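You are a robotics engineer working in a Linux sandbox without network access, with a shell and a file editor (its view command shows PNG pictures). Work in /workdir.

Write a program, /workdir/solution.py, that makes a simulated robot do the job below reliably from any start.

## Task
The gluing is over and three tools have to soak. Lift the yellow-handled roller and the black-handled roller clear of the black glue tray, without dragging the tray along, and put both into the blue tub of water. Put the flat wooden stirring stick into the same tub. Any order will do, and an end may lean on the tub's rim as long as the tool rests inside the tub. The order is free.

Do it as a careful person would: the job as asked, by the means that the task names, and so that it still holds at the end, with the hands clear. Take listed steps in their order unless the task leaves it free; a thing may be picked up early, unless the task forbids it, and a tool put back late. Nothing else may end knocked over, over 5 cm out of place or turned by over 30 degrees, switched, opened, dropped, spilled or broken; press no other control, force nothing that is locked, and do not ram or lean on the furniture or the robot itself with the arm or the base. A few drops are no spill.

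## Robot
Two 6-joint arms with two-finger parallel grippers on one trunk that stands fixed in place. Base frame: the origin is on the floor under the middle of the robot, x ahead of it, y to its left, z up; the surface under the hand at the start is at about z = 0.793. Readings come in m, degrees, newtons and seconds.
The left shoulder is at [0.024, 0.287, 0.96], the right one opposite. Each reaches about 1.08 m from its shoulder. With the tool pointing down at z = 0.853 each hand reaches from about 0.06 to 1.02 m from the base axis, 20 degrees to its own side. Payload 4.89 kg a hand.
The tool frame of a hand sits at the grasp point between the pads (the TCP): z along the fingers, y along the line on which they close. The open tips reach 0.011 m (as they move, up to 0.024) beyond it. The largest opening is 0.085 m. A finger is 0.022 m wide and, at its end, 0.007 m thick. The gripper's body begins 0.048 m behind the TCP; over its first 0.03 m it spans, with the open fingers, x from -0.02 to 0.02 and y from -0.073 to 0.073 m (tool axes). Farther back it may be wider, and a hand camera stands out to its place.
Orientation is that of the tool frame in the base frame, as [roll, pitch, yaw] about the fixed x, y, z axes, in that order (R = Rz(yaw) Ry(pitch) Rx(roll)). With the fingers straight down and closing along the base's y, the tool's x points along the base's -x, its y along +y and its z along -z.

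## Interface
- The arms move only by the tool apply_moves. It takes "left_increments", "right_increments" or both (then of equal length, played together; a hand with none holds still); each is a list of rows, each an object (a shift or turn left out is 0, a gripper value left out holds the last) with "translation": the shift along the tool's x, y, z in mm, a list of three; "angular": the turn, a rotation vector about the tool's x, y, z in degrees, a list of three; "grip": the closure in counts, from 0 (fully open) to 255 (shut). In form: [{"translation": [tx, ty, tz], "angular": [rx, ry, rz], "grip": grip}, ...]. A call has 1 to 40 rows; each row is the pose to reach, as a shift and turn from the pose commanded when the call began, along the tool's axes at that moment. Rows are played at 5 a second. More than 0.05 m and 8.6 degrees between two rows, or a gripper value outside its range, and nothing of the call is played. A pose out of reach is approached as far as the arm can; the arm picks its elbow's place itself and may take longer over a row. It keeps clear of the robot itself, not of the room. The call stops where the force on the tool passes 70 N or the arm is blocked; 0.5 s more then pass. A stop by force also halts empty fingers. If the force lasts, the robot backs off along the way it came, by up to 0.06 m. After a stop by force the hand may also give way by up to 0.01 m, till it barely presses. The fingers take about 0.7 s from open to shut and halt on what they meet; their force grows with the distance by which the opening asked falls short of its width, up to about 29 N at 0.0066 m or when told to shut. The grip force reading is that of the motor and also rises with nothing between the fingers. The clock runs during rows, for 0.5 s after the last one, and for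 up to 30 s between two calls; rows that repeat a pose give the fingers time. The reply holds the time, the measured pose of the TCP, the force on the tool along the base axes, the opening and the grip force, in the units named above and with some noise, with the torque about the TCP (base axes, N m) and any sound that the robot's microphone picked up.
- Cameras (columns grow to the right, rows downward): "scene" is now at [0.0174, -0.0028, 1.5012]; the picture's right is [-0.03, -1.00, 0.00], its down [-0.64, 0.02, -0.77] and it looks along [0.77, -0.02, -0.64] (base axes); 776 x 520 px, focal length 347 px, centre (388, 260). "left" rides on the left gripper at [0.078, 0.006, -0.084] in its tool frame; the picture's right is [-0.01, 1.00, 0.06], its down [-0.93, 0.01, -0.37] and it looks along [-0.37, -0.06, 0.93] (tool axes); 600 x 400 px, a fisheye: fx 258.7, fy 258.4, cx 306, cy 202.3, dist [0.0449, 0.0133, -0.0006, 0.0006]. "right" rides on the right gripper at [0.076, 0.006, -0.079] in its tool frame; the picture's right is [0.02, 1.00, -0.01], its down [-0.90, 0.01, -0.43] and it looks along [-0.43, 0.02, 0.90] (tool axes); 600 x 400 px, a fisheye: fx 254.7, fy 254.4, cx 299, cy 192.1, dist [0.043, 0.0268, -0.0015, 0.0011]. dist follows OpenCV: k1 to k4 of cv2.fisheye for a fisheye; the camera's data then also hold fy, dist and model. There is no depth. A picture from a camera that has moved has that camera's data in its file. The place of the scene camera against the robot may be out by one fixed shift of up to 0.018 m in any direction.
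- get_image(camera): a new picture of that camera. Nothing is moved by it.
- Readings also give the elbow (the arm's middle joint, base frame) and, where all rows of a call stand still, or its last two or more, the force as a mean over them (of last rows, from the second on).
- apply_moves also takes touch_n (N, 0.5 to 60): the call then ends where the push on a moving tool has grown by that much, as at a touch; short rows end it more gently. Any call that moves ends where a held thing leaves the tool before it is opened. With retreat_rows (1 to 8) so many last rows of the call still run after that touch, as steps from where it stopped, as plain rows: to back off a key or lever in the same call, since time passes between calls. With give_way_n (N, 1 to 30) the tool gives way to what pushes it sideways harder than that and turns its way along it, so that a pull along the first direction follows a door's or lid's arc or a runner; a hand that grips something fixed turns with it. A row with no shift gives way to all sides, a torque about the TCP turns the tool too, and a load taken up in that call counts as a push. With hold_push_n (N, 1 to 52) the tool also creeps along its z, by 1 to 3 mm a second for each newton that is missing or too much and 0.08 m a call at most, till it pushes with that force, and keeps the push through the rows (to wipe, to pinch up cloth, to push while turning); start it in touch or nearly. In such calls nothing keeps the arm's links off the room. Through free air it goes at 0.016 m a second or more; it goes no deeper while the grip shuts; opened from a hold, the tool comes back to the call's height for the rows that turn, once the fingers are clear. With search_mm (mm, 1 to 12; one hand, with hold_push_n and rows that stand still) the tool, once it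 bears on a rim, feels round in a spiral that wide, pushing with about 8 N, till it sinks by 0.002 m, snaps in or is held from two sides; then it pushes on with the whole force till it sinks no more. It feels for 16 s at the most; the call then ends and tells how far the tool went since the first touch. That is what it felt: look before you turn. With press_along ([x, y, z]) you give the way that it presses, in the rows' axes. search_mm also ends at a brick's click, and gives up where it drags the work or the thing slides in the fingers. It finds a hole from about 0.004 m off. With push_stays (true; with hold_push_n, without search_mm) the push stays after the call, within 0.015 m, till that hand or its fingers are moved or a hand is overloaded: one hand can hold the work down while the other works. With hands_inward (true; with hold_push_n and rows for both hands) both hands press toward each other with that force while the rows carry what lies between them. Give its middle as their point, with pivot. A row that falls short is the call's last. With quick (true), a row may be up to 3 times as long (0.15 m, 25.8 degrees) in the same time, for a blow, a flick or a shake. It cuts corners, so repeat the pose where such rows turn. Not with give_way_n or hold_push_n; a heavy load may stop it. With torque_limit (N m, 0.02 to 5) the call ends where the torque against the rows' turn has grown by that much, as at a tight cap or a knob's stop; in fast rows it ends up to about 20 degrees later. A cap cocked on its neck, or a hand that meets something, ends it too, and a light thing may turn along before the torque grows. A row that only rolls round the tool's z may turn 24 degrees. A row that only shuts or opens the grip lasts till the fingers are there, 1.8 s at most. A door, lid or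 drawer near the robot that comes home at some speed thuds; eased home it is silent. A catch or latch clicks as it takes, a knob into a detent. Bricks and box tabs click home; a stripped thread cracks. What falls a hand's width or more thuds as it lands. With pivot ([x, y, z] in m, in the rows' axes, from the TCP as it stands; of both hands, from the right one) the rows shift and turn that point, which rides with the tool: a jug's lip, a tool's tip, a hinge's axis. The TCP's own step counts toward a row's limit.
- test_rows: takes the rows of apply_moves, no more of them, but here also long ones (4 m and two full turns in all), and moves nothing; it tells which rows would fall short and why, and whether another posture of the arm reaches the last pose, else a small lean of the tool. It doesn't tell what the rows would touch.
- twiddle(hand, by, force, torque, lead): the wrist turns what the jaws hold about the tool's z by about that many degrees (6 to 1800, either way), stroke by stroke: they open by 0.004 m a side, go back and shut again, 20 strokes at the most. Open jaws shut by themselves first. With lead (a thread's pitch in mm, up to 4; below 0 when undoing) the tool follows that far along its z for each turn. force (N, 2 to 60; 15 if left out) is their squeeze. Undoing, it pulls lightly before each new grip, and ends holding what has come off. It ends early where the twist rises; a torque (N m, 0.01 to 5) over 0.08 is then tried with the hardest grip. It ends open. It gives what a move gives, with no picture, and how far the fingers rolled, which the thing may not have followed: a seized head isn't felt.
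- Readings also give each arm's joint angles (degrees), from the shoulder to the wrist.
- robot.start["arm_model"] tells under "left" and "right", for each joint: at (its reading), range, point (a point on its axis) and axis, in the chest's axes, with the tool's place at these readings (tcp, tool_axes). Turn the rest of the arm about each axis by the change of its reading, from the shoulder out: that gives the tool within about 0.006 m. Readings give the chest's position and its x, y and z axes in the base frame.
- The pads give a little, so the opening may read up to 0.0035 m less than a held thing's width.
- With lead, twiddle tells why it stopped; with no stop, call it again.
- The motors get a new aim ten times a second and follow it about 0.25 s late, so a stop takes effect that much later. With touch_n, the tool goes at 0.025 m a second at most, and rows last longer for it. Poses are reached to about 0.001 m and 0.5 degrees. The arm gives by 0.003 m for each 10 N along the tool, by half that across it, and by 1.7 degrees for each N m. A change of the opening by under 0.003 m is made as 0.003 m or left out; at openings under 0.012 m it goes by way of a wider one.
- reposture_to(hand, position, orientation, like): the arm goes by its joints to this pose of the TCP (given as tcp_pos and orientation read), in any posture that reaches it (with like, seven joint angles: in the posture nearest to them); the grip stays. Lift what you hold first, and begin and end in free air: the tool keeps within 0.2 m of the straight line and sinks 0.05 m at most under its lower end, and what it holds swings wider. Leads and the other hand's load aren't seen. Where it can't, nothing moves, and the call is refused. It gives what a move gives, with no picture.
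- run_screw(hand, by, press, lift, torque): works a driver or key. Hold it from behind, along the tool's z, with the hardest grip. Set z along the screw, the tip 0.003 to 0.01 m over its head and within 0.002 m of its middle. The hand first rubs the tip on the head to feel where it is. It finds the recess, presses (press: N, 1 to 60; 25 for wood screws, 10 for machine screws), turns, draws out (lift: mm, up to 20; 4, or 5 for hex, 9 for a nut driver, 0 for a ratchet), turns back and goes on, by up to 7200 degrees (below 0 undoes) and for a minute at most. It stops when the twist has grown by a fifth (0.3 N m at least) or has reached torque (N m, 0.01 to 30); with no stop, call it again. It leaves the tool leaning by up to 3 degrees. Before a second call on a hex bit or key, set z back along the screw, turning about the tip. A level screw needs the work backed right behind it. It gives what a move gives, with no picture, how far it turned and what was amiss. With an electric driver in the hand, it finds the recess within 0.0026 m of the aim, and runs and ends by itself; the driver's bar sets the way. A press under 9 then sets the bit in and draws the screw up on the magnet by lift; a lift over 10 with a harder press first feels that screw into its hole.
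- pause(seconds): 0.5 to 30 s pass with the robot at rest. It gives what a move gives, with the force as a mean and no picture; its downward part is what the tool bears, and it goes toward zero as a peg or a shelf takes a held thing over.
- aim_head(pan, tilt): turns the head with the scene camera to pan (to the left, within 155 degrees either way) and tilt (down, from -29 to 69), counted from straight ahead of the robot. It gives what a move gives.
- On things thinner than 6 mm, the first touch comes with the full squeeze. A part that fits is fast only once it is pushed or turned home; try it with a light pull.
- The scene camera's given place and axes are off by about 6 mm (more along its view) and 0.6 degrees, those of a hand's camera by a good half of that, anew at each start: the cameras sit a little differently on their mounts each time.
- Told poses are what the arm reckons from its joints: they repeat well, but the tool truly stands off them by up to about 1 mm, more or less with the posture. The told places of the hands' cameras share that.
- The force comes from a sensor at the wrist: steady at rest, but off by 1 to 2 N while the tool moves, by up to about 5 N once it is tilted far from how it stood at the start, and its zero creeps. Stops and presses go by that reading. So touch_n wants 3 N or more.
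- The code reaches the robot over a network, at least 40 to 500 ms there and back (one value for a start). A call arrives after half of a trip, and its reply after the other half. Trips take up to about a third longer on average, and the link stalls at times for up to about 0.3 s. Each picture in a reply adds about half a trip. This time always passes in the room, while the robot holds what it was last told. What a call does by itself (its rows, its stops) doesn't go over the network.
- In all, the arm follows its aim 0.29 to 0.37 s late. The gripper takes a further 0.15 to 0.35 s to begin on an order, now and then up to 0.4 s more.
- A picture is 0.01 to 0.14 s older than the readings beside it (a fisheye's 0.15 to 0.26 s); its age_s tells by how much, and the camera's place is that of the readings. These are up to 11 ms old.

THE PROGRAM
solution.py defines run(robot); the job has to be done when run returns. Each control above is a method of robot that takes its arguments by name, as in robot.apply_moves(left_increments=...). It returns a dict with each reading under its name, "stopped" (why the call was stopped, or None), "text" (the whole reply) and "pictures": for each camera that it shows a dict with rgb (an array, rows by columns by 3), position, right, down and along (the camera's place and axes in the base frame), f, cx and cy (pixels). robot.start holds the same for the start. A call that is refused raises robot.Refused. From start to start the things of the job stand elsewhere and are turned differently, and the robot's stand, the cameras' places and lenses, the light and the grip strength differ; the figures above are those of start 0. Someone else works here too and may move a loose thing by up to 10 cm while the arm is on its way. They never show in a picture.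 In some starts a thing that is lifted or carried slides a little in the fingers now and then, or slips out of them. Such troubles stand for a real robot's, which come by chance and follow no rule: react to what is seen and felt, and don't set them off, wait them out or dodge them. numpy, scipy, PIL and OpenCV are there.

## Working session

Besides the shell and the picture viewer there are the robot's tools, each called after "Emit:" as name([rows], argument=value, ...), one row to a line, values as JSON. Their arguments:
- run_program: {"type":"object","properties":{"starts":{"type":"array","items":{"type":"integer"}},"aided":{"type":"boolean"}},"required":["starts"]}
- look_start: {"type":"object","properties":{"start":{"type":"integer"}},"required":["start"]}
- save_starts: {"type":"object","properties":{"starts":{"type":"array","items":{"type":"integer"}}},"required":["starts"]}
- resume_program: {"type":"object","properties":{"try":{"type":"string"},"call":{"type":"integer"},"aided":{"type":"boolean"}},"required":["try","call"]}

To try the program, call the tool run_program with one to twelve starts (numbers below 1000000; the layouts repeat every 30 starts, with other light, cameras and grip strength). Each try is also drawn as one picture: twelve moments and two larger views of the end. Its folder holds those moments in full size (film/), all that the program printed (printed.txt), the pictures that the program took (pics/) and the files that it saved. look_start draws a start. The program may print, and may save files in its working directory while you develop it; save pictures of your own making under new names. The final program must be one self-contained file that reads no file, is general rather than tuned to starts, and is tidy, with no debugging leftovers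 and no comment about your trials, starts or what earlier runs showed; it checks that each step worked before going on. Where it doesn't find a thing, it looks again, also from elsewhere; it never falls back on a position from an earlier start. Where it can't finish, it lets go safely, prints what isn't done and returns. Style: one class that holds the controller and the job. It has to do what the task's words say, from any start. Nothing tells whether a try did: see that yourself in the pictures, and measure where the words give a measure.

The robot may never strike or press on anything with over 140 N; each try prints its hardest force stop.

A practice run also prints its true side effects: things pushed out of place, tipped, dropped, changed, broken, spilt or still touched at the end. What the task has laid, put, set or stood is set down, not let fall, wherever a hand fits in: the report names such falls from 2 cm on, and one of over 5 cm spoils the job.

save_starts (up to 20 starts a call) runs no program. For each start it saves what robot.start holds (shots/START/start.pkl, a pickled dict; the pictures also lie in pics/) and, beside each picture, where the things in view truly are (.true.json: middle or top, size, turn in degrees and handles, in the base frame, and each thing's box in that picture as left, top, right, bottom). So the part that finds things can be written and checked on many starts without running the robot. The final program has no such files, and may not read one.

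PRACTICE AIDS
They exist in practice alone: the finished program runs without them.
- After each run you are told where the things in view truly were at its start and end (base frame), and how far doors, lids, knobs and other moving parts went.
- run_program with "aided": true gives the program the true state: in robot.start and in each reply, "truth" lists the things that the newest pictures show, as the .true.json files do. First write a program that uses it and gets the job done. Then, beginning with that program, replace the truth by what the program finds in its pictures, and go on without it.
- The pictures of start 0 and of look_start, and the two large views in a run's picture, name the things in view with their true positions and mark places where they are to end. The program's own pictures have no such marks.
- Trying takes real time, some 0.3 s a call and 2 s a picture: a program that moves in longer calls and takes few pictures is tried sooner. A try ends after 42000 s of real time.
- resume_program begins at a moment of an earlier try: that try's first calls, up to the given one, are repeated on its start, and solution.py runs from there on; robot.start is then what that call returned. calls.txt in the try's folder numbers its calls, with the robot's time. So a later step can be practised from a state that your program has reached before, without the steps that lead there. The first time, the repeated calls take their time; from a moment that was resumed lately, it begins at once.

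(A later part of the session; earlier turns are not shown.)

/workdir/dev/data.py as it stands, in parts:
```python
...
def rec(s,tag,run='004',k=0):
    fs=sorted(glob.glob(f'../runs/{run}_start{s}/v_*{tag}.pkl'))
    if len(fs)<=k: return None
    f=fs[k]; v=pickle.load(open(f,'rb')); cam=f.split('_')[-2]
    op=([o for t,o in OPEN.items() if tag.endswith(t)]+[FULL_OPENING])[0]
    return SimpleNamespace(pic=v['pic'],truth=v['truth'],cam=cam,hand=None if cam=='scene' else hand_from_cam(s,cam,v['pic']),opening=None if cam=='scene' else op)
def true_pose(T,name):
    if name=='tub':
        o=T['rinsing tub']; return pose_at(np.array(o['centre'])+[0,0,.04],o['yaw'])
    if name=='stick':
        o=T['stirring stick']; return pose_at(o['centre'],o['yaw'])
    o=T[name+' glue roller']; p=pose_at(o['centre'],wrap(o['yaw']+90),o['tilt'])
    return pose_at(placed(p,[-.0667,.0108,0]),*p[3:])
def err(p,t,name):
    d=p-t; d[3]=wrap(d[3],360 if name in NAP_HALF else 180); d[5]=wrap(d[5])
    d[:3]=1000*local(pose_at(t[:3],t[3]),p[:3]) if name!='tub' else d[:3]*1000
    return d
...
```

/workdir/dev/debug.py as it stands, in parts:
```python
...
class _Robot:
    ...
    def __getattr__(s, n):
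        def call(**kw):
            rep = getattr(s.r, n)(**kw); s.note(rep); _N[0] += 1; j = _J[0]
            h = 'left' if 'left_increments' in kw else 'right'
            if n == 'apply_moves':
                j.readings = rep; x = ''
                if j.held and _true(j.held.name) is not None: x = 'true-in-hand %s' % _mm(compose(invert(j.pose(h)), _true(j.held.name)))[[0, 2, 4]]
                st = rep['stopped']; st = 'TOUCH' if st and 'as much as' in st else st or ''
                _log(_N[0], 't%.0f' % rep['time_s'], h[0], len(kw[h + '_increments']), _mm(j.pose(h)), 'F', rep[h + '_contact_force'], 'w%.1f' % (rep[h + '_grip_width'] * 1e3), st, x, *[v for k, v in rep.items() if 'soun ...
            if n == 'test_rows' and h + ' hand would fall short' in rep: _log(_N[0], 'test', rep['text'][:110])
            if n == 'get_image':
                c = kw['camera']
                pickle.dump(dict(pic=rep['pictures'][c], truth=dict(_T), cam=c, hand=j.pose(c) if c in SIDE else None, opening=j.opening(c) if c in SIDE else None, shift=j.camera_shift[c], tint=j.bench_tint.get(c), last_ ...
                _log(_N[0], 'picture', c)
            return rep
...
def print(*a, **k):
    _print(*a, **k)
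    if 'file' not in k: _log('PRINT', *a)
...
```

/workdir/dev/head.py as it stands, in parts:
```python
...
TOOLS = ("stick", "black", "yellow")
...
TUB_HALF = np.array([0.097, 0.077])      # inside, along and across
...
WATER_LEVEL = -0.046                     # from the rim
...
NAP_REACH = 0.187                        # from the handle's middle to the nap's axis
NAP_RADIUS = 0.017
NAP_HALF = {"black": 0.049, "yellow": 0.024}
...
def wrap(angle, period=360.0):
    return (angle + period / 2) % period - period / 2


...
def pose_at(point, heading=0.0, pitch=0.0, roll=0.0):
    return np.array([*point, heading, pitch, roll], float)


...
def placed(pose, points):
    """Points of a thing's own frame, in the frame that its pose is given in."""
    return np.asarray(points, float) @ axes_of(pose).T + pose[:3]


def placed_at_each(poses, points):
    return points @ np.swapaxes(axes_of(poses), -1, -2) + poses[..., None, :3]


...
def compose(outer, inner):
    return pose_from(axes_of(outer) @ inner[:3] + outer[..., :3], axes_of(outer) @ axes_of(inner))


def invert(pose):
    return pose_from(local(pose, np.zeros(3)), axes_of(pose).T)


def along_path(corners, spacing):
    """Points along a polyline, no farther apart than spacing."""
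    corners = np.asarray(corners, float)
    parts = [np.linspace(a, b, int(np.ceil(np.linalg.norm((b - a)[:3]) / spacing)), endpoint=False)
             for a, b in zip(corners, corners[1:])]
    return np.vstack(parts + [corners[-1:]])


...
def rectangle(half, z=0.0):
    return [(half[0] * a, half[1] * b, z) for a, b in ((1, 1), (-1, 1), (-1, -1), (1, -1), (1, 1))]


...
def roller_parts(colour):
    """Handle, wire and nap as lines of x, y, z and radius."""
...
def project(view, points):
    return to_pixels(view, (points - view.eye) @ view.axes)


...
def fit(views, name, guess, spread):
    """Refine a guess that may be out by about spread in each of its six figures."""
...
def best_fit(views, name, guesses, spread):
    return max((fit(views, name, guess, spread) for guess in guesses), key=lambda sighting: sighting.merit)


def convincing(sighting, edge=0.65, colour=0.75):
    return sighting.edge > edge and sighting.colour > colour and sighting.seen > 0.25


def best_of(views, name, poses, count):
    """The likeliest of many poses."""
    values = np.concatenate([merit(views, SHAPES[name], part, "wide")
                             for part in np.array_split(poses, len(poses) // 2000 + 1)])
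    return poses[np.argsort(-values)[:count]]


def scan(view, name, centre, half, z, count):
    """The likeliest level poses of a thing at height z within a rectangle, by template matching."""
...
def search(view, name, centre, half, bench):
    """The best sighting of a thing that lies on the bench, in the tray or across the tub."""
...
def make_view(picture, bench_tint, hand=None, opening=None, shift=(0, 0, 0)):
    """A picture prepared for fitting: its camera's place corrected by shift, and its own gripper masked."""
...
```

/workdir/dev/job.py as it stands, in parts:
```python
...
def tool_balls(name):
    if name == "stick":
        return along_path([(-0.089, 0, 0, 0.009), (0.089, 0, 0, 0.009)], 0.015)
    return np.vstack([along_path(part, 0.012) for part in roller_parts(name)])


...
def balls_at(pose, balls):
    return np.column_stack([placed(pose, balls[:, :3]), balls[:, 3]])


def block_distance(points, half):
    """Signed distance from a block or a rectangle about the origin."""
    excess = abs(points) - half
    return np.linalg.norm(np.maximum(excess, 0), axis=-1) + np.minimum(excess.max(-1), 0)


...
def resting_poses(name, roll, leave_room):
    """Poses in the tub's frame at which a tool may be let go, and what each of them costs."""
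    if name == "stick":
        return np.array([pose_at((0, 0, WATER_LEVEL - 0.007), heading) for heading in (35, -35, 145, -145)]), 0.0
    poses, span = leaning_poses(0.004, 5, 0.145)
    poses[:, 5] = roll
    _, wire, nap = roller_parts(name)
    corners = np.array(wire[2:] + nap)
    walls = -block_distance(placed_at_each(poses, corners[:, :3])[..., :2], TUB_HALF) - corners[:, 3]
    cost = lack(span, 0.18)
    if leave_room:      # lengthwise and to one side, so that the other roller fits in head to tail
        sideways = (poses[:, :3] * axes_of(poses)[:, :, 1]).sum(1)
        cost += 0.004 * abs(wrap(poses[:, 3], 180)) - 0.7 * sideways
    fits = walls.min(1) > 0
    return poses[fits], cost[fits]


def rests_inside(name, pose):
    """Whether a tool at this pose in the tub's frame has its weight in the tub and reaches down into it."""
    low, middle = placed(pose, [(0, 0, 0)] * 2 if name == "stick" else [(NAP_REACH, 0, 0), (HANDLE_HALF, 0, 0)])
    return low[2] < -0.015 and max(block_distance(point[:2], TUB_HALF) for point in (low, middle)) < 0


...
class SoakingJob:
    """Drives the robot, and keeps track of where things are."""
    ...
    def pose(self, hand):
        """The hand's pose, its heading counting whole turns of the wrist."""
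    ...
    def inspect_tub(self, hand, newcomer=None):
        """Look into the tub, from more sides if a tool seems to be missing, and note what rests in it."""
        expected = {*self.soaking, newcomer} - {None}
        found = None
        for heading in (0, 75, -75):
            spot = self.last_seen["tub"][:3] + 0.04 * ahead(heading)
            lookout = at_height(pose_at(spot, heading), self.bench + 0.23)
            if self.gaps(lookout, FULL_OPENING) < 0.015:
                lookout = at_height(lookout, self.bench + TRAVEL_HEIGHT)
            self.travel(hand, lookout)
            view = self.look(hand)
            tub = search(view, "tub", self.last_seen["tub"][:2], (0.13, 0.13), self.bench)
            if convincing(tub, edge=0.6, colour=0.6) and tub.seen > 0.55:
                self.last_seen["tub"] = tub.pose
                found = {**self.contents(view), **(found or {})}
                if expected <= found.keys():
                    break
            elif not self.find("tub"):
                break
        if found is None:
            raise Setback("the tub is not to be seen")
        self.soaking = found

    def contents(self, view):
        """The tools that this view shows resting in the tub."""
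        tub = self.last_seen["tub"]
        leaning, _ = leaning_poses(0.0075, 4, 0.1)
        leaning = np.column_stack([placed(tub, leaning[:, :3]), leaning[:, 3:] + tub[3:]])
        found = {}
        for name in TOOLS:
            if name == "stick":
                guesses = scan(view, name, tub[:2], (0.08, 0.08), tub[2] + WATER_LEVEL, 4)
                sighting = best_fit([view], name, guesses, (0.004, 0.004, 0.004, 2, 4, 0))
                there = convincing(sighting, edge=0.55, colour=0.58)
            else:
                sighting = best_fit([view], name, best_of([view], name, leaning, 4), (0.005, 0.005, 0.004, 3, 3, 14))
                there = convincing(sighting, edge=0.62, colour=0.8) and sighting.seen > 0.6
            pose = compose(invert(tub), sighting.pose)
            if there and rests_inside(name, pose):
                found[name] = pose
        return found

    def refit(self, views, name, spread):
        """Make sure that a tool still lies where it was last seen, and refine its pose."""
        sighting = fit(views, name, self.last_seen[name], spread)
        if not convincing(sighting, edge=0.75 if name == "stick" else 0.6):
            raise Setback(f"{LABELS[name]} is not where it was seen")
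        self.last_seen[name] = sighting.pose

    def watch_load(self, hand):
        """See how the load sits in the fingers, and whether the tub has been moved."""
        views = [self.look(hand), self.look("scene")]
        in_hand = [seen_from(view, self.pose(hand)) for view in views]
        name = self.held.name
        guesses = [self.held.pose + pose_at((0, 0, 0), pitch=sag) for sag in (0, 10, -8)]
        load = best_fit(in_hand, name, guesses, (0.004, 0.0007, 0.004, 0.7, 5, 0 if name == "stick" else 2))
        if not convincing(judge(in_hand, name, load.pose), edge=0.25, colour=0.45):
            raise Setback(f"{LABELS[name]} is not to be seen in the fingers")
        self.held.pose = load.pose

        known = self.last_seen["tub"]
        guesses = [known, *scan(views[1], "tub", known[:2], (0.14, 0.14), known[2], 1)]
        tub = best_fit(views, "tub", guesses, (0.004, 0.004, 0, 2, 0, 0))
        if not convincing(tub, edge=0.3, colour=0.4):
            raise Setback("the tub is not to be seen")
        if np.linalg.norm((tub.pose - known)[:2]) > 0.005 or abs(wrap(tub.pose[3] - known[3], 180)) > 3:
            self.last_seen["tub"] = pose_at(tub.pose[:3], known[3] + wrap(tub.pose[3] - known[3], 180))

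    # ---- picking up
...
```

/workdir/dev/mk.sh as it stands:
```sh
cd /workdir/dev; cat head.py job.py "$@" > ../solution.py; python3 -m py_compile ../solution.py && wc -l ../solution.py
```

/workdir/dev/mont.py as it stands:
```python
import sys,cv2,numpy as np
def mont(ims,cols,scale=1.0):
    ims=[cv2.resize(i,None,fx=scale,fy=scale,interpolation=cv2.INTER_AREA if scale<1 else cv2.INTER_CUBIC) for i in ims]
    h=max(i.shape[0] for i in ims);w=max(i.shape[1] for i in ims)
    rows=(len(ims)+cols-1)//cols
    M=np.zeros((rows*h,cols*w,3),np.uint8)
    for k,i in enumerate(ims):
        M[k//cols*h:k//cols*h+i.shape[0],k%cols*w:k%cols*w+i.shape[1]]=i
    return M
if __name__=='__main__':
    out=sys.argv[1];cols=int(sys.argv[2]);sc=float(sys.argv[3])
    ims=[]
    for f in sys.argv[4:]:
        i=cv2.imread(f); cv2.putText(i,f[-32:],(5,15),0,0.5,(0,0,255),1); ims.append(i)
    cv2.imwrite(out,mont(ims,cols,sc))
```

```bash
cd /workdir; sed -E 's/ +/ /g' runs/009_start1/log.txt | grep -v picture | cut -c1-170
```

```text
2 t3 l 7 [ 460. 239.8 1123.6 -0.1 22.2 0.1] F [-0.4, 1.6, 0.1] w85.2 
4 t5 l 7 [ 459.6 340.3 1122.5 -0.1 21.7 0. ] F [-0.8, 1.0, 0.4] w85.2 
 SEE calibrate fingers ok [-1.9 -1.5 5.6 0. 0. 0. ] e0.86 c0.98 s1.00 
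6 t8 l 11 [ 478.5 620. 1122.3 0.3 0.1 -0. ] F [0.0, -0.4, 0.2] w85.2 
7 t11 r 8 [ 460. -240.3 1122.9 -0.1 22. -0. ] F [-0.7, -0.2, -0.6] w85.2 
9 t13 r 7 [ 459.5 -340.1 1122.8 -0.1 22. -0. ] F [-0.9, 0.3, -0.8] w85.2 
 SEE calibrate fingers ok [ 2.3 -1. -2.1 0. 0. 0. ] e0.88 c1.00 s1.00 
11 t16 r 11 [ 481. -620. 1123.2 -0.1 -0.2 -0.2] F [-0.1, 0.2, -0.2] w85.2 
13 t23 r 26 [ 600.1 141.1 1025.5 0.2 -0. 0.3] F [-0.5, 0.4, 0.0] w85.2 
 SEE inspect_tub tub ok [555.2 142.8 881.2 85.1 0. 0. ] e0.97 c0.99 s0.70 err [-1.8 0.8 -1.8 -0.9 0. ]
 SEE contents stick ok [456.9 160.6 841.1 82.6 -4.4 0. ] e0.74 c0.85 s1.00 err [-175.1 487.6 36.1 -34.4 -4.4]
 SEE contents black NO [717. 196.5 929.7 179.8 17.3 22.1] e0.26 c0.71 s0.94 err [ -25.7 -165.5 72.4 174.8 15.3]
 SEE contents yellow NO [708.6 244.3 928.7 185. 28. 29.4] e0.41 c0.21 s0.63 err [-43. -22.4 71.3 179. 26. ]
 SEE survey tub ok [562.9 140.3 874.4 86.5 0. 0. ] e0.91 c0.96 s0.85 err [ 5.9 -1.7 -8.6 0.5 0. ]
 SEE survey box ok [ 888.2 -240.4 937.2 -0.7 0. 0. ] e0.89 c0.99 s0.86 
16 t34 r 17 [ 679.6 -336.4 1131.2 0.3 0.1 -0. ] F [-0.4, 0.1, 0.1] w85.2 
 SEE find stick ok [ 630.2 -326.6 797.7 -63.6 -1.3 0. ] e0.89 c0.99 s1.00 err [-1.8 0.4 -7.3 -0.6 -1.3]
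19 t39 r 18 [ 566.5 -356.5 982. -63.8 -1.3 -0.1] F [-0.4, -0.3, 0.2] w85.2 
21 t40 r 4 [ 630. -326.6 941.8 -63.8 -1.3 -0.2] F [-0.8, -0.4, -0.1] w85.2 
 SEE refit stick ok [ 630.2 -323.5 804.3 -63.5 -1.1 0. ] e0.92 c1.00 s1.00 err [-1.8 3.5 -0.7 -0.5 -1.1]
23 t43 r 2 [ 629.9 -326.7 941.9 -63.8 -1.3 -0.1] F [-0.8, -0.4, -0.3] w30.4 
24 t44 r 4 [ 630.7 -323.5 851.7 -63.2 -0.2 0. ] F [-0.1, 0.2, -0.3] w30.4 
 SEE refit stick NO [ 621.5 -331.1 803.2 -63.3 0. 0. ] e0.48 c1.00 s0.89 err [-25.5 49.9 -1.8 -0.3 0. ]
PRINT Setback: the stirring stick is not where it was seen.
26 t46 r 7 [ 630.7 -323.5 891.6 -63.2 -0.2 0. ] F [-0.3, -0.5, -0.8] w30.4 
27 t49 r 8 [ 630.2 -324.2 1131.6 -63.2 -0.2 0. ] F [-0.3, -0.3, -0.5] w30.4 
28 t51 r 2 [ 630.2 -324.2 1131.5 -63.2 -0.2 0. ] F [-0.2, -0.4, -0.1] w84.8 
29 t55 r 19 [ 596.6 143.1 1032.8 0. -0.2 0.1] F [-0.2, 0.3, 0.0] w84.8 
 SEE inspect_tub tub ok [555.3 142.6 881.3 84.9 0. 0. ] e0.97 c0.97 s0.70 err [-1.7 0.6 -1.7 -1.1 0. ]
 SEE contents stick ok [457.6 159.3 841.5 82.9 -6.2 0. ] e0.69 c0.81 s1.00 err [-189.4 540.3 36.5 -34.1 -6.2]
 SEE contents black NO [719.9 202.8 930.1 186. 25.8 -6.6] e0.21 c0.71 s0.94 err [ -22.8 -159.1 72.7 -179. 23.8]
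 SEE contents yellow NO [711.1 245.2 929.7 186.1 28. 25.9] e0.43 c0.21 s0.68 err [ -40.5 -21.6 72.3 -179.9 26. ]
31 t60 r 17 [ 670. -324. 1129.9 0. 0.1 0.3] F [-0.5, 0.3, -0.1] w84.8 
 SEE find stick ok [ 644.6 -381.5 798.7 -64.1 -1.3 0. ] e0.88 c0.98 s1.00 err [-2.4 -0.5 -6.3 -1.1 -1.3]
34 t66 r 18 [ 581.1 -412.2 983.8 -64.2 -1.6 -0.2] F [-0.5, -0.1, 0.0] w84.8 
36 t67 r 4 [ 644.6 -381. 942.1 -64.2 -1.2 0.1] F [-0.2, 0.3, -0.3] w84.8 
 SEE refit stick ok [ 647.5 -380.2 801.3 -63.6 0. 0. ] e0.94 c1.00 s1.00 err [ 0.5 0.8 -3.7 -0.6 0. ]
38 t69 r 2 [ 644.4 -381. 942. -64.2 -1.2 0.1] F [-0.3, 0.1, -0.4] w29.9 
39 t71 r 4 [ 647.1 -380.6 852.1 -63.3 -0.1 -0. ] F [-0.1, 0.0, 0.1] w29.9 
 SEE refit stick ok [ 645.7 -378.2 803.2 -63.6 0. 0. ] e0.96 c1.00 s1.00 err [-1.3 2.8 -1.8 -0.6 0. ]
41 t72 r 3 [ 645.2 -378.4 836.3 -63.8 -0.1 -0. ] F [-0.3, -0.2, 0.1] w29.9 
42 t74 r 12 [ 646. -378.4 826.4 -63.8 -0.1 -0. ] F [-0.8, -0.2, 0.9] w29.9 TOUCH 
43 t76 r 2 [ 646.2 -378.3 826.9 -63.8 -0.1 -0. ] F [0.2, 0.3, 2.2] w18.0 
44 t78 r 7 [ 646. -378.5 830.1 -78.6 -0.1 -0.1] F [-0.7, 0.0, -0.2] w18.0 true-in-hand [ 2.4 -22.1 -0.1]
45 t87 r 39 [ 647.3 -382.8 830.6 -78.8 11.2 -0.1] F [-0.4, 0.1, -0.3] w18.0 true-in-hand [ 1.6 -17.6 11.2]
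46 t95 r 38 [ 644.6 -370.4 837. -78.2 -20.8 0.1] F [-0.5, -7.0, 11.3] w18.0 true-in-hand [ 2.6 -14.9 -8.8]
47 t103 r 38 [ 646.8 -380. 830.5 -78.9 6.1 0.1] F [-1.3, 5.4, 10.0] w17.7 true-in-hand [ 2.2 -11.3 15.1]
48 t105 r 4 [ 645.4 -380.7 833.9 -78.4 1.9 -0.1] F [-0.6, 0.3, -0.1] w17.7 true-in-hand [ 2.7 -10.8 6.9]
 SEE watch_load stick ok [ 1.3 -0. -14.3 -0.6 2.1 0. ] e0.51 c0.69 s0.80 
 SEE watch_load tub ok [555.6 142.9 881.3 85.8 0. 0. ] e0.92 c0.96 s0.43 err [-1.4 0.9 -1.7 -0.2 0. ]
52 t113 r 32 [555.4 144.9 926.1 -59.6 -2.2 -0.2] F [-0.4, -0.1, 0.2] w17.7 true-in-hand [ 2. -11.2 -1.2]
 SEE watch_load stick ok [ 1.3 0.4 -13.3 -0.6 2.1 0. ] e0.71 c0.86 s0.79 
 SEE watch_load tub ok [555.9 144.3 881.3 84.9 0. 0. ] e0.77 c0.86 s0.66 err [-1.1 2.3 -1.7 -1.1 0. ]
56 t116 r 3 [554.3 144.1 926.1 -59.6 -2.2 -0.2] F [-0.3, 0.2, 0.2] w17.7 true-in-hand [ 1.7 -11.2 -1.2]
57 t119 r 5 [553.2 144.1 856. -59.6 -2. 0.4] F [-0.2, 0.1, 0.0] w17.7 true-in-hand [ 2.3 -11.1 -1. ]
58 t122 r 10 [554.4 144.2 840.9 -59.2 -2.2 -0.1] F [-0.3, -0.1, 0.6] w17.7 true-in-hand [ 2.3 -11. -1.2]
59 t124 r 2 [554.4 144.2 841. -59.2 -2.2 -0.1] F [-0.3, 0.1, 0.4] w34.0 true-in-hand [ 5. -2.2 0.8]
60 t126 r 7 [554.2 143.6 880.8 -59.2 -2.2 -0.1] F [0.0, 0.2, -0.3] w34.0 
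61 t128 r 8 [ 554.5 145. 1132.6 -59.2 -2.2 -0.1] F [-0.5, 0.2, -0.3] w34.0 
62 t130 r 2 [ 554.5 145. 1132.6 -59.2 -2.2 -0.1] F [-0.7, 0.3, -0.3] w85.2 
63 t134 r 16 [ 595.5 143. 1032.9 -0.2 0. -0.2] F [-0.4, 0.4, 0.1] w85.2 
 SEE inspect_tub tub ok [555. 143.1 881.7 -95.3 0. 0. ] e0.97 c0.96 s0.70 err [-2. 1.1 -1.3 -1.3 0. ]
 SEE contents stick ok [568.1 138.8 838.8 -58.5 -6. 0. ] e0.91 c0.92 s1.00 err [-2.9 -0.2 2.8 -0.5 -8. ]
 SEE contents black NO [ 709.1 208.6 929.2 -166.3 24.9 -30.5] e0.28 c0.88 s1.00 err [ -33.6 -153.4 71.9 -171.3 22.9]
 SEE contents yellow NO [ 695.6 257.7 921.7 -156.7 27.6 -6.6] e0.37 c0.74 s0.63 err [ -56. -9.1 64.4 -162.7 25.6]
65 t141 r 24 [ 481.3 -620.7 1131.1 0.3 -0.2 0.3] F [-0.3, 0.5, 0.2] w85.2 
66 t144 l 14 [ 850.5 400.3 1133.5 0.3 0.1 -0. ] F [0.1, -0.4, -0.5] w85.2 
 SEE find black ok [742.4 360.4 850.1 5.3 0.4 -0.4] e0.82 c1.00 s1.00 err [-0.3 -1.5 -7.2 0.3 -1.6]
69 t149 l 12 [ 710.7 428.7 1034. 5.1 0.1 -0.3] F [0.0, 0.3, -0.1] w85.2 
71 t150 l 4 [717.4 358. 993.5 5.2 0.5 0.3] F [0.1, 0.4, -0.3] w85.2 
 SEE refit black ok [742.7 360.4 854.7 5.1 1.5 -0.5] e0.82 c0.94 s0.99 err [ 0.1 -1.5 -2.6 0.1 -0.5]
73 t152 l 2 [717.4 357.9 993.5 5.2 0.5 0.3] F [-0.1, 0.8, 0.1] w41.7 
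74 t154 l 4 [718.3 358. 904.9 5.2 1.4 -0.1] F [-0.2, 0.4, -0.3] w41.7 
 SEE refit black ok [743.4 361.5 854.7 5.5 1.5 -0.5] e0.83 c0.90 s0.58 err [ 0.8 -0.4 -2.6 0.5 -0.5]
76 t155 l 3 [718. 359.8 893.1 5.2 1.5 -0.1] F [-0.1, -0.2, 0.2] w41.7 
77 t160 l 19 [718.2 358.9 858.7 5.7 1.5 -0.1] F [-0.1, 0.5, -0.1] w41.7 
78 t162 l 2 [719. 359. 858.9 5.7 1.7 0.1] F [-0.5, 0.2, 0.0] w17.2 
79 t164 l 9 [718. 358.7 884.1 5.7 1.8 0.1] F [-0.3, 0.2, -1.3] w17.2 true-in-hand [24.9 0. 0.2]
 SEE watch_load black ok [27.1 0.1 -5. -0.2 -2.7 -0.1] e0.49 c0.97 s0.60 
 SEE watch_load tub ok [554.7 144.6 881.7 -94.8 0. 0. ] e0.88 c0.98 s0.45 err [-2.3 2.6 -1.3 -0.8 0. ]
83 t171 l 25 [568.4 288.2 949.3 -94.7 2.7 0.1] F [0.0, 0.6, -0.5] w17.2 true-in-hand [23.9 -0.7 0.3]
 SEE watch_load black ok [22.4 -0. 0.4 -0.4 1.3 -2.4] e0.77 c1.00 s0.60 
 SEE watch_load tub ok [555.7 144. 881.7 85.5 0. 0. ] e0.71 c0.86 s0.52 err [-1.3 2. -1.3 -0.5 0. ]
87 t174 l 3 [569. 284. 943.3 -95.2 -1.4 0. ] F [-0.5, 0.4, -1.0] w17.2 true-in-hand [24.7 2.3 2.4]
88 t176 l 5 [566. 274.7 914.8 -95. 15.9 0.4] F [-0.3, 0.2, 0.2] w17.2 true-in-hand [24. -0.9 0.1]
89 t178 l 14 [567.6 274.6 902.4 -94.6 15.8 -0.1] F [-0.7, 0.4, 1.3] w17.2 TOUCH true-in-hand [23.7 -0.6 0.2]
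90 t180 l 2 [566.7 274.6 902.8 -94.6 15.8 -0.1] F [-0.4, 0.5, 0.7] w47.6 true-in-hand [33.3 -0.3 1.2]
91 t182 l 7 [566.7 274.5 942.6 -94.6 15.8 -0.1] F [-0.1, 0.6, 0.3] w47.6 
92 t184 l 7 [ 567.3 274.5 1132.7 -94.6 15.8 -0.1] F [-0.5, 0.6, 0.4] w47.6 
93 t186 l 2 [ 567.3 274.5 1132.6 -94.6 15.8 -0.1] F [-0.4, 0.6, 0.5] w85.2 
94 t191 l 22 [ 593.9 142.9 1032.3 -0.1 0. 0.1] F [-0.1, 0.4, 0.0] w85.2 
 SEE inspect_tub tub ok [556. 142.1 881.2 85.3 0. 0. ] e0.92 c0.92 s0.70 err [-1. 0.1 -1.8 -0.7 0. ]
 SEE contents stick ok [552.8 148.4 828.8 -48.7 -5.4 0. ] e0.87 c0.84 s1.00 err [ 0.8 0.4 -9.2 -0.7 -6.4]
 SEE contents black ok [563.6 241.5 890.9 -93.1 16. 6.3] e0.95 c1.00 s1.00 err [-1.7 -1.7 -1.5 0.9 0. ]
 SEE contents yellow NO [405.1 71.7 924.7 -3.2 23.8 68.1] e0.61 c0.65 s0.63 err [-346.5 -195. 67.4 -9.2 21.8]
96 t196 l 13 [ 850. 297.3 1132.7 -0.1 0. 0.1] F [0.1, 0.3, 0.0] w85.2 
 SEE find yellow ok [751.9 267.8 856.4 4.9 2.3 2.1] e0.96 c1.00 s1.00 err [ 0.3 1. -0.9 -1.1 0.3]
99 t201 l 11 [ 721.1 335.2 1041.9 5. 2.2 -0.1] F [-0.1, 0.2, 0.1] w85.2 
101 t203 l 4 [ 726.8 265.6 1001.1 5. 2.2 -0.1] F [0.2, 0.1, -0.2] w85.2 
 SEE refit yellow ok [750.8 267.4 858.5 5.1 1.9 2.9] e0.84 c1.00 s1.00 err [-0.8 0.6 1.1 -0.9 -0.1]
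103 t204 l 2 [ 726.8 265.8 1001.2 5.1 2.2 -0.1] F [0.0, 0.5, -0.1] w42.3 
104 t206 l 5 [725.9 264.7 908. 5. 2.2 -0.1] F [-0.5, 0.2, 0.4] w42.3 
 SEE refit yellow ok [750.1 267.4 858.5 5. 1.9 2.9] e0.89 c1.00 s0.66 err [-1.5 0.6 1.1 -1. -0.1]
106 t208 l 3 [725.3 265.5 896.9 5.1 1.9 0.3] F [-0.1, 0.3, 0.0] w42.3 
107 t212 l 19 [725.4 264.9 863.5 5. 2. -0.2] F [0.1, 0.3, 0.2] w42.3 
108 t214 l 2 [725.4 264.9 863.5 5.1 2. -0.2] F [0.1, 0.1, 0.1] w17.2 
109 t217 l 9 [725.4 265. 888.3 5. 2. -0.2] F [-0.1, 0.2, -1.0] w17.2 true-in-hand [26.6 -5. 0. ]
 SEE watch_load yellow ok [20.5 1. -0.5 -0.7 -2. 2.8] e0.42 c0.66 s0.61 
 SEE watch_load tub ok [556.2 142.7 881.2 85.7 0. 0. ] e0.81 c0.88 s0.54 err [-0.8 0.7 -1.8 -0.3 0. ]
113 t224 l 25 [463. 283.9 976.2 -59.3 2.1 -0.1] F [0.1, 0.3, -0.6] w17.2 true-in-hand [25.9 -4.9 -0.1]
 SEE watch_load yellow ok [22.2 0.8 -6.3 -0.5 -1. 3.8] e0.67 c0.91 s0.62 
 SEE watch_load tub ok [554.8 142.2 881.2 86.4 0. 0. ] e0.74 c0.71 s0.49 err [-2.2 0.2 -1.8 0.4 0. ]
117 t227 l 3 [462.7 285.4 983.1 -59.3 0.7 0.3] F [-0.2, 0.3, -1.1] w17.2 true-in-hand [26.3 -4.6 0.3]
118 t231 l 5 [468.7 274.9 922.2 -58.9 18.3 0.4] F [0.0, 2.4, 1.2] w17.2 true-in-hand [26.5 -4.5 -0.3]
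119 t233 l 13 [468.5 275.7 909.6 -58.7 18.2 0.1] F [-0.7, 1.9, 1.4] w17.2 TOUCH true-in-hand [26.6 -4.9 -0.2]
120 t235 l 2 [468.3 274.7 909.8 -59.4 18.6 0. ] F [-0.2, 1.1, 1.2] w47.6 true-in-hand [26. -6.7 -4.6]
121 t237 l 7 [467.9 274.5 949.6 -59.4 18.6 0. ] F [-0.3, 1.2, 0.4] w47.6 
122 t239 l 7 [ 468.1 274.4 1133.3 -59.4 18.6 0. ] F [-0.4, 1.0, 0.7] w47.6 
123 t241 l 2 [ 468.1 274.4 1133.3 -59.4 18.6 0. ] F [-0.6, 0.7, 0.8] w85.2 
124 t245 l 18 [ 596.3 142.7 1032. 0.1 0.1 0.1] F [0.2, 0.4, 0.1] w85.2 
 SEE inspect_tub tub ok [555.8 141.9 881.4 85.3 0. 0. ] e0.86 c0.85 s0.70 err [-1.2 -0.1 -1.6 -0.7 0. ]
 SEE contents stick NO [469.4 145.9 840.6 -85.6 -1.9 0. ] e0.63 c0.56 s1.00 err [-83.6 -17.1 5.6 -36.6 -6.9]
 SEE contents black ok [561.8 241.6 889.7 -91.6 16. 9.5] e0.90 c1.00 s1.00 err [-2.4 0.4 -5. 2.4 -3. ]
 SEE contents yellow ok [481.6 256. 892.7 -57.5 13.9 -1.7] e0.97 c1.00 s1.00 err [-0.2 -0.6 -2.4 0.5 -0.1]
126 t251 l 20 [ 566.6 180. 1032.7 74.8 -0.1 -0.1] F [0.4, 0.2, 0.2] w85.2 
 SEE inspect_tub tub ok [556.1 141.5 881.6 85.1 0. 0. ] e0.84 c0.85 s0.68 err [-0.9 -0.5 -1.4 -0.9 0. ]
 SEE contents stick ok [521.5 197.6 834.9 -47.5 2.7 0. ] e0.58 c0.65 s1.00 err [-31.5 34.6 -0.1 1.5 -2.3]
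 SEE contents black ok [562. 241.1 890.8 -91.6 15.4 10.4] e0.94 c1.00 s1.00 err [-2.2 -0.1 -3.9 2.4 -3.6]
 SEE contents yellow ok [481.3 256.9 892.9 -57.4 13.6 -4.3] e0.97 c1.00 s1.00 err [-0.6 0.3 -2.2 0.6 -0.4]
128 t257 l 16 [ 478.9 620.8 1132.4 0.1 0.3 -0.1] F [0.0, 0.3, -0.5] w85.2 
PRINT All three tools are in the tub.
END cpu 33 {'stick': [53.0, 39.0, -47.0, -133.0, 3.0, 0.0], 'black': [100.0, 2.0, 8.0, -177.0, 16.0, 10.0], 'yellow': [108.0, 83.0, 11.0, -143.0, 14.0, -2.0]} bench 0.802
```

View /workdir/runs/009_start1/film.png

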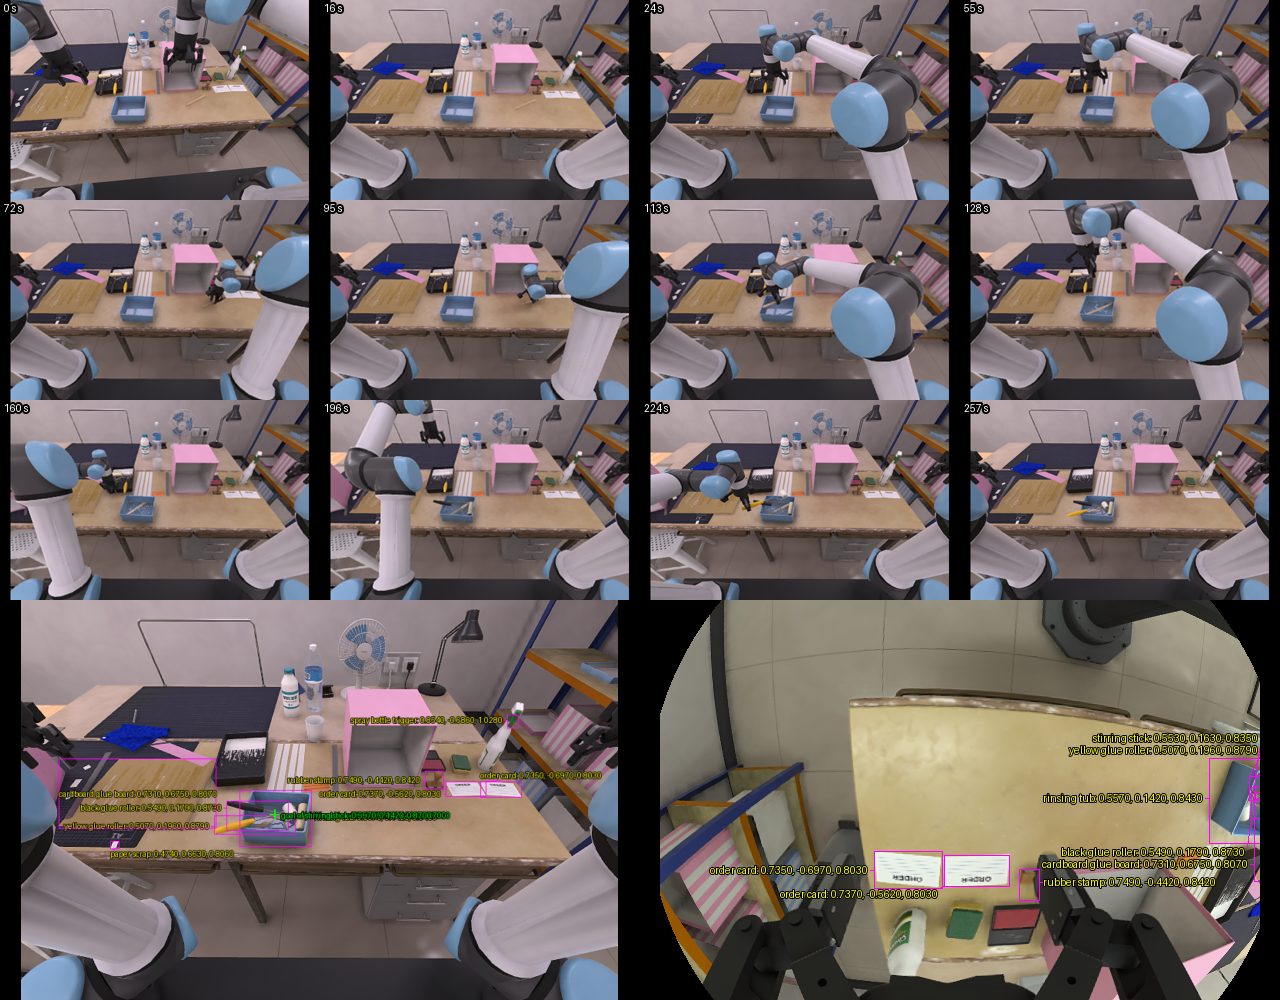

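```bash
cd /workdir/dev; wc -l head.py job.py debug.py; python3 - <<'E'
s=open('job.py').read()
def rep(a,b):
    global s
    assert s.count(a)==1,(s.count(a),a)
    s=s.replace(a,b)
rep('''    return np.vstack([along_path(part, 0.012) for part in roller_parts(name)])
''','''    handle, wire, _ = roller_parts(name)
    core = [(NAP_REACH, side * (NAP_HALF[name] - NAP_RADIUS), 0, NAP_RADIUS) for side in (1, -1)]
    corners = [(NAP_REACH + x, y, 0, 0.005) for x, y, _ in rectangle((NAP_RADIUS - 0.005, NAP_HALF[name] - 0.004))[1:]]
    return np.vstack([along_path(part, 0.012) for part in (handle, wire, core)] + corners)
''')
rep('''    _, wire, nap = roller_parts(name)
    corners = np.array(wire[2:] + nap)
    walls = -block_distance(placed_at_each(poses, corners[:, :3])[..., :2], TUB_HALF) - corners[:, 3]
''','''    balls = tool_balls(name)
    head = balls[balls[:, 0] > NAP_REACH - 0.04]
    walls = -block_distance(placed_at_each(poses, head[:, :3])[..., :2], TUB_HALF) - head[:, 3]
''')
rep("fits = walls.min(1) > 0\n","fits = walls.min(1) > 0.003\n")
rep('''                self.last_seen["tub"] = tub.pose
                found''','''                self.note_tub(tub.pose)
                found''')
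rep('''            self.last_seen["tub"] = pose_at(tub.pose[:3], known[3] + wrap(tub.pose[3] - known[3], 180))
''','''            self.note_tub(tub.pose)
''')
rep('''    def contents(self, view):''','''    def note_tub(self, pose):
        """Both ends of the tub look alike, so its frame keeps the heading that is nearer to the old one."""
        heading = self.last_seen["tub"][3]
        self.last_seen["tub"] = pose_at(pose[:3], heading + wrap(pose[3] - heading, 180))

    def contents(self, view):''')
old=s[s.index("        found = {}\n        for name in TOOLS:"):s.index("    def refit(")]
rep(old,'''        found = {}
        for name in NAP_HALF:
            roller = best_fit([view], name, best_of([view], name, leaning, 4), (0.005, 0.005, 0.004, 3, 3, 14))
            if convincing(roller, colour=0.8) and roller.seen > 0.6:
                found[name] = roller.pose
        water = within_rim(view, tub, [ball for name in found for ball in balls_at(found[name], tool_balls(name))])
        guesses = scan(water, "stick", tub[:2], (0.06, 0.06), tub[2] + WATER_LEVEL, 4)
        stick = best_fit([water], "stick", guesses, (0.004, 0.004, 0.004, 2, 4, 0))
        if convincing(stick, edge=0.6, colour=0.6):
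            found["stick"] = stick.pose
        poses = {name: compose(invert(tub), pose) for name, pose in found.items()}
        return {name: pose for name, pose in poses.items() if rests_inside(name, pose)}

''')
open('job.py','w').write(s)
s=open('head.py').read()
s+='''

def within_rim(view, tub, balls):
    """The same view with all masked that lies outside the tub's rim or behind the balls (x, y, z, radius)."""
    rim = np.column_stack(project(view, placed(tub, along_path(rectangle(TUB_HALF), 0.02))))
    window = cv2.fillPoly(np.zeros_like(view.valid), [rim.round().astype(np.int32)], 1)
    for ball in balls:
        radius = view.fx * ball[3] / np.linalg.norm(ball[:3] - view.eye)
        cv2.circle(window, np.round(project(view, ball[:3])).astype(int).tolist(), int(radius + 2), 0, -1)
    return SimpleNamespace(**{**vars(view), "valid": view.valid * window})
'''
open('head.py','w').write(s)
E
cat > rec.py <<'E'
import glob,pickle,time,sys,re
exec(open('/workdir/dev/head.py').read()+open('/workdir/dev/job.py').read())
from data import true_pose,err,draw,crop,sheet
def files(run,s): return sorted(glob.glob(f'/workdir/runs/{run}_start{s}/v_*.pkl'))
def load(f):
    d=SimpleNamespace(**pickle.load(open(f,'rb')))
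    d.view=make_view(d.pic,d.tint,d.hand,d.opening,d.shift); return d
def at(run,s,n): return load(glob.glob(f'/workdir/runs/{run}_start{s}/v_{n:03d}_*.pkl')[0])
def tagged(pattern,who):
    """pictures that were followed by a SEE <who> line"""
    for lf in sorted(glob.glob(f'/workdir/runs/{pattern}/log.txt')):
        last=None
        for line in open(lf):
            m=re.match(r'(\d+) picture (\w+)',line)
            if m: last=lf.replace('log.txt','v_%03d_%s.pkl'%(int(m[1]),m[2]))
            if 'SEE '+who in line and last: yield last; last=None
E
cat > t14.py <<'E'
import rec
from rec import *
L=[]
_c=rec.convincing
def conv(s,*a,**k): L.append(s); return _c(s,*a,**k)
rec.convincing=conv
def test(tag,v,T):
    j=SoakingJob(SimpleNamespace(start={})); tub=j.last_seen['tub']=fit([v],'tub',true_pose(T,'tub'),[.003,.003,.002,1,0,0]).pose
    L.clear(); f=j.contents(v); tp=true_pose(T,'stick'); there=np.linalg.norm(tp[:2]-tub[:2])<.09; s=L[-1]
    print(tag,'OK ' if there==('stick' in f) else 'BAD',err(s.pose,tp,'stick')[:4].round().astype(int) if there else 'none','e%.2f c%.2f s%.2f'%(s.edge,s.colour,s.seen),end=' | ')
if __name__=='__main__':
  from t2 import V,STARTS
  for s in STARTS:
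    for t in ('blaafter','yelafter'):
        v,r=V(s,t); test(f'{s}{t[:3]}',v,r.truth)
    print()
  for f in tagged('009*','inspect_tub'):
    d=load(f); test(f[-13:-9],d.view,d.truth); print()
E
python3 t14.py; sh mk.sh debug.py
```

```text
  491 head.py
  599 job.py
   56 debug.py
 1146 total
0bla OK  [  7   1 -15   0] e0.85 c0.81 s0.92 | 0yel OK  [ 7  1 -5  1] e0.84 c0.83 s0.81 | 
1bla OK  [-17  -2 -11   1] e0.92 c0.97 s0.97 | 1yel OK  [-10   0  -8   1] e0.79 c0.99 s0.91 | 
2bla OK  [ 1  0 -1  0] e0.88 c0.63 s0.93 | 2yel OK  [10 -2 -4  0] e0.82 c0.84 s0.95 | 
4bla OK  [  3  -1 -12   0] e0.86 c0.95 s1.00 | 4yel OK  [-23   0  -6   2] e0.94 c1.00 s0.83 | 
5bla OK  none e0.65 c0.40 s1.00 | 5yel OK  none e0.62 c0.40 s0.82 | 
6bla OK  [ 0 -4  7  0] e0.86 c0.71 s0.95 | 6yel OK  [ 0 -3  5  1] e0.89 c0.84 s0.74 | 
7bla OK  [ 4 -2 -2  1] e0.88 c0.88 s0.97 | 7yel OK  [-11   1  -4   1] e0.69 c0.86 s0.82 | 
8bla OK  [  3   2 -10   0] e0.87 c0.77 s0.91 | 8yel OK  [-4  0 -6 -1] e0.82 c0.79 s0.89 | 
9bla OK  [ 7  0  0 -1] e0.92 c0.95 s0.86 | 9yel OK  [ 2  0 -6 -1] e0.93 c0.90 s0.86 | 
10bla OK  [ 0 -1 -3  0] e0.88 c0.93 s1.00 | 10yel OK  [-3 -1 -7 -1] e0.80 c0.90 s0.97 | 
014_ OK  none e0.69 c0.40 s1.00 | 
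030_ OK  none e0.68 c0.40 s1.00 | 
064_ OK  [ 1  3  3 -1] e0.91 c0.93 s1.00 | 
_095 OK  [ -1  -1 -10  -1] e0.89 c0.85 s0.98 | 
_125 OK  [-4  0  0  1] e0.86 c0.83 s0.71 | 
_127 OK  [-10   0   2  -1] e0.75 c0.79 s0.76 | 
1163 ../solution.py
```

```bash
cd /workdir/dev; sed -i 's/if convincing(stick, edge=0.6, colour=0.6)/if convincing(stick, edge=0.6, colour=0.53)/' job.py; sh mk.sh debug.py
cat > summ.py <<'E'
import sys,glob,re,collections
import numpy as np
S=collections.defaultdict(list)
for pat in sys.argv[1:]:
  for lf in sorted(glob.glob(f'/workdir/runs/{pat}*/log.txt')):
    s=lf.split('/')[-2].replace('_start','/'); txt=open(lf).read()
    for m in re.finditer(r'SEE (\w+) (\w+) (ok|NO) \[.*?\] e(\S+) c(\S+) s(\S+)',txt):
        S[m[1],m[2],m[3]].append((float(m[4]),float(m[5]),float(m[6]),s))
    F=max(np.linalg.norm(eval(x)) for x in re.findall(r' F (\[.*?\])',txt))
    end=re.search(r'END cpu \d+ (.*) bench',txt)
    print(s,'Fmax %.0f'%F,end and end[1].replace('.0','').replace("'",'').replace(', ',' '))
for k,v in sorted(S.items()):
    f=min if k[2]=='ok' else max
    e=f(v,key=lambda x:x[0]); c=f(v,key=lambda x:x[1]); m=f(v,key=lambda x:x[0]*x[1])
    print(*k,len(v),*(['e %.2f(%s) c %.2f(%s) s %.2f'%(e[0],e[3],c[1],c[3],min(x[2] for x in v))] if k[2]=='ok' else [m]))
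E
```

```text
1163 ../solution.py
```

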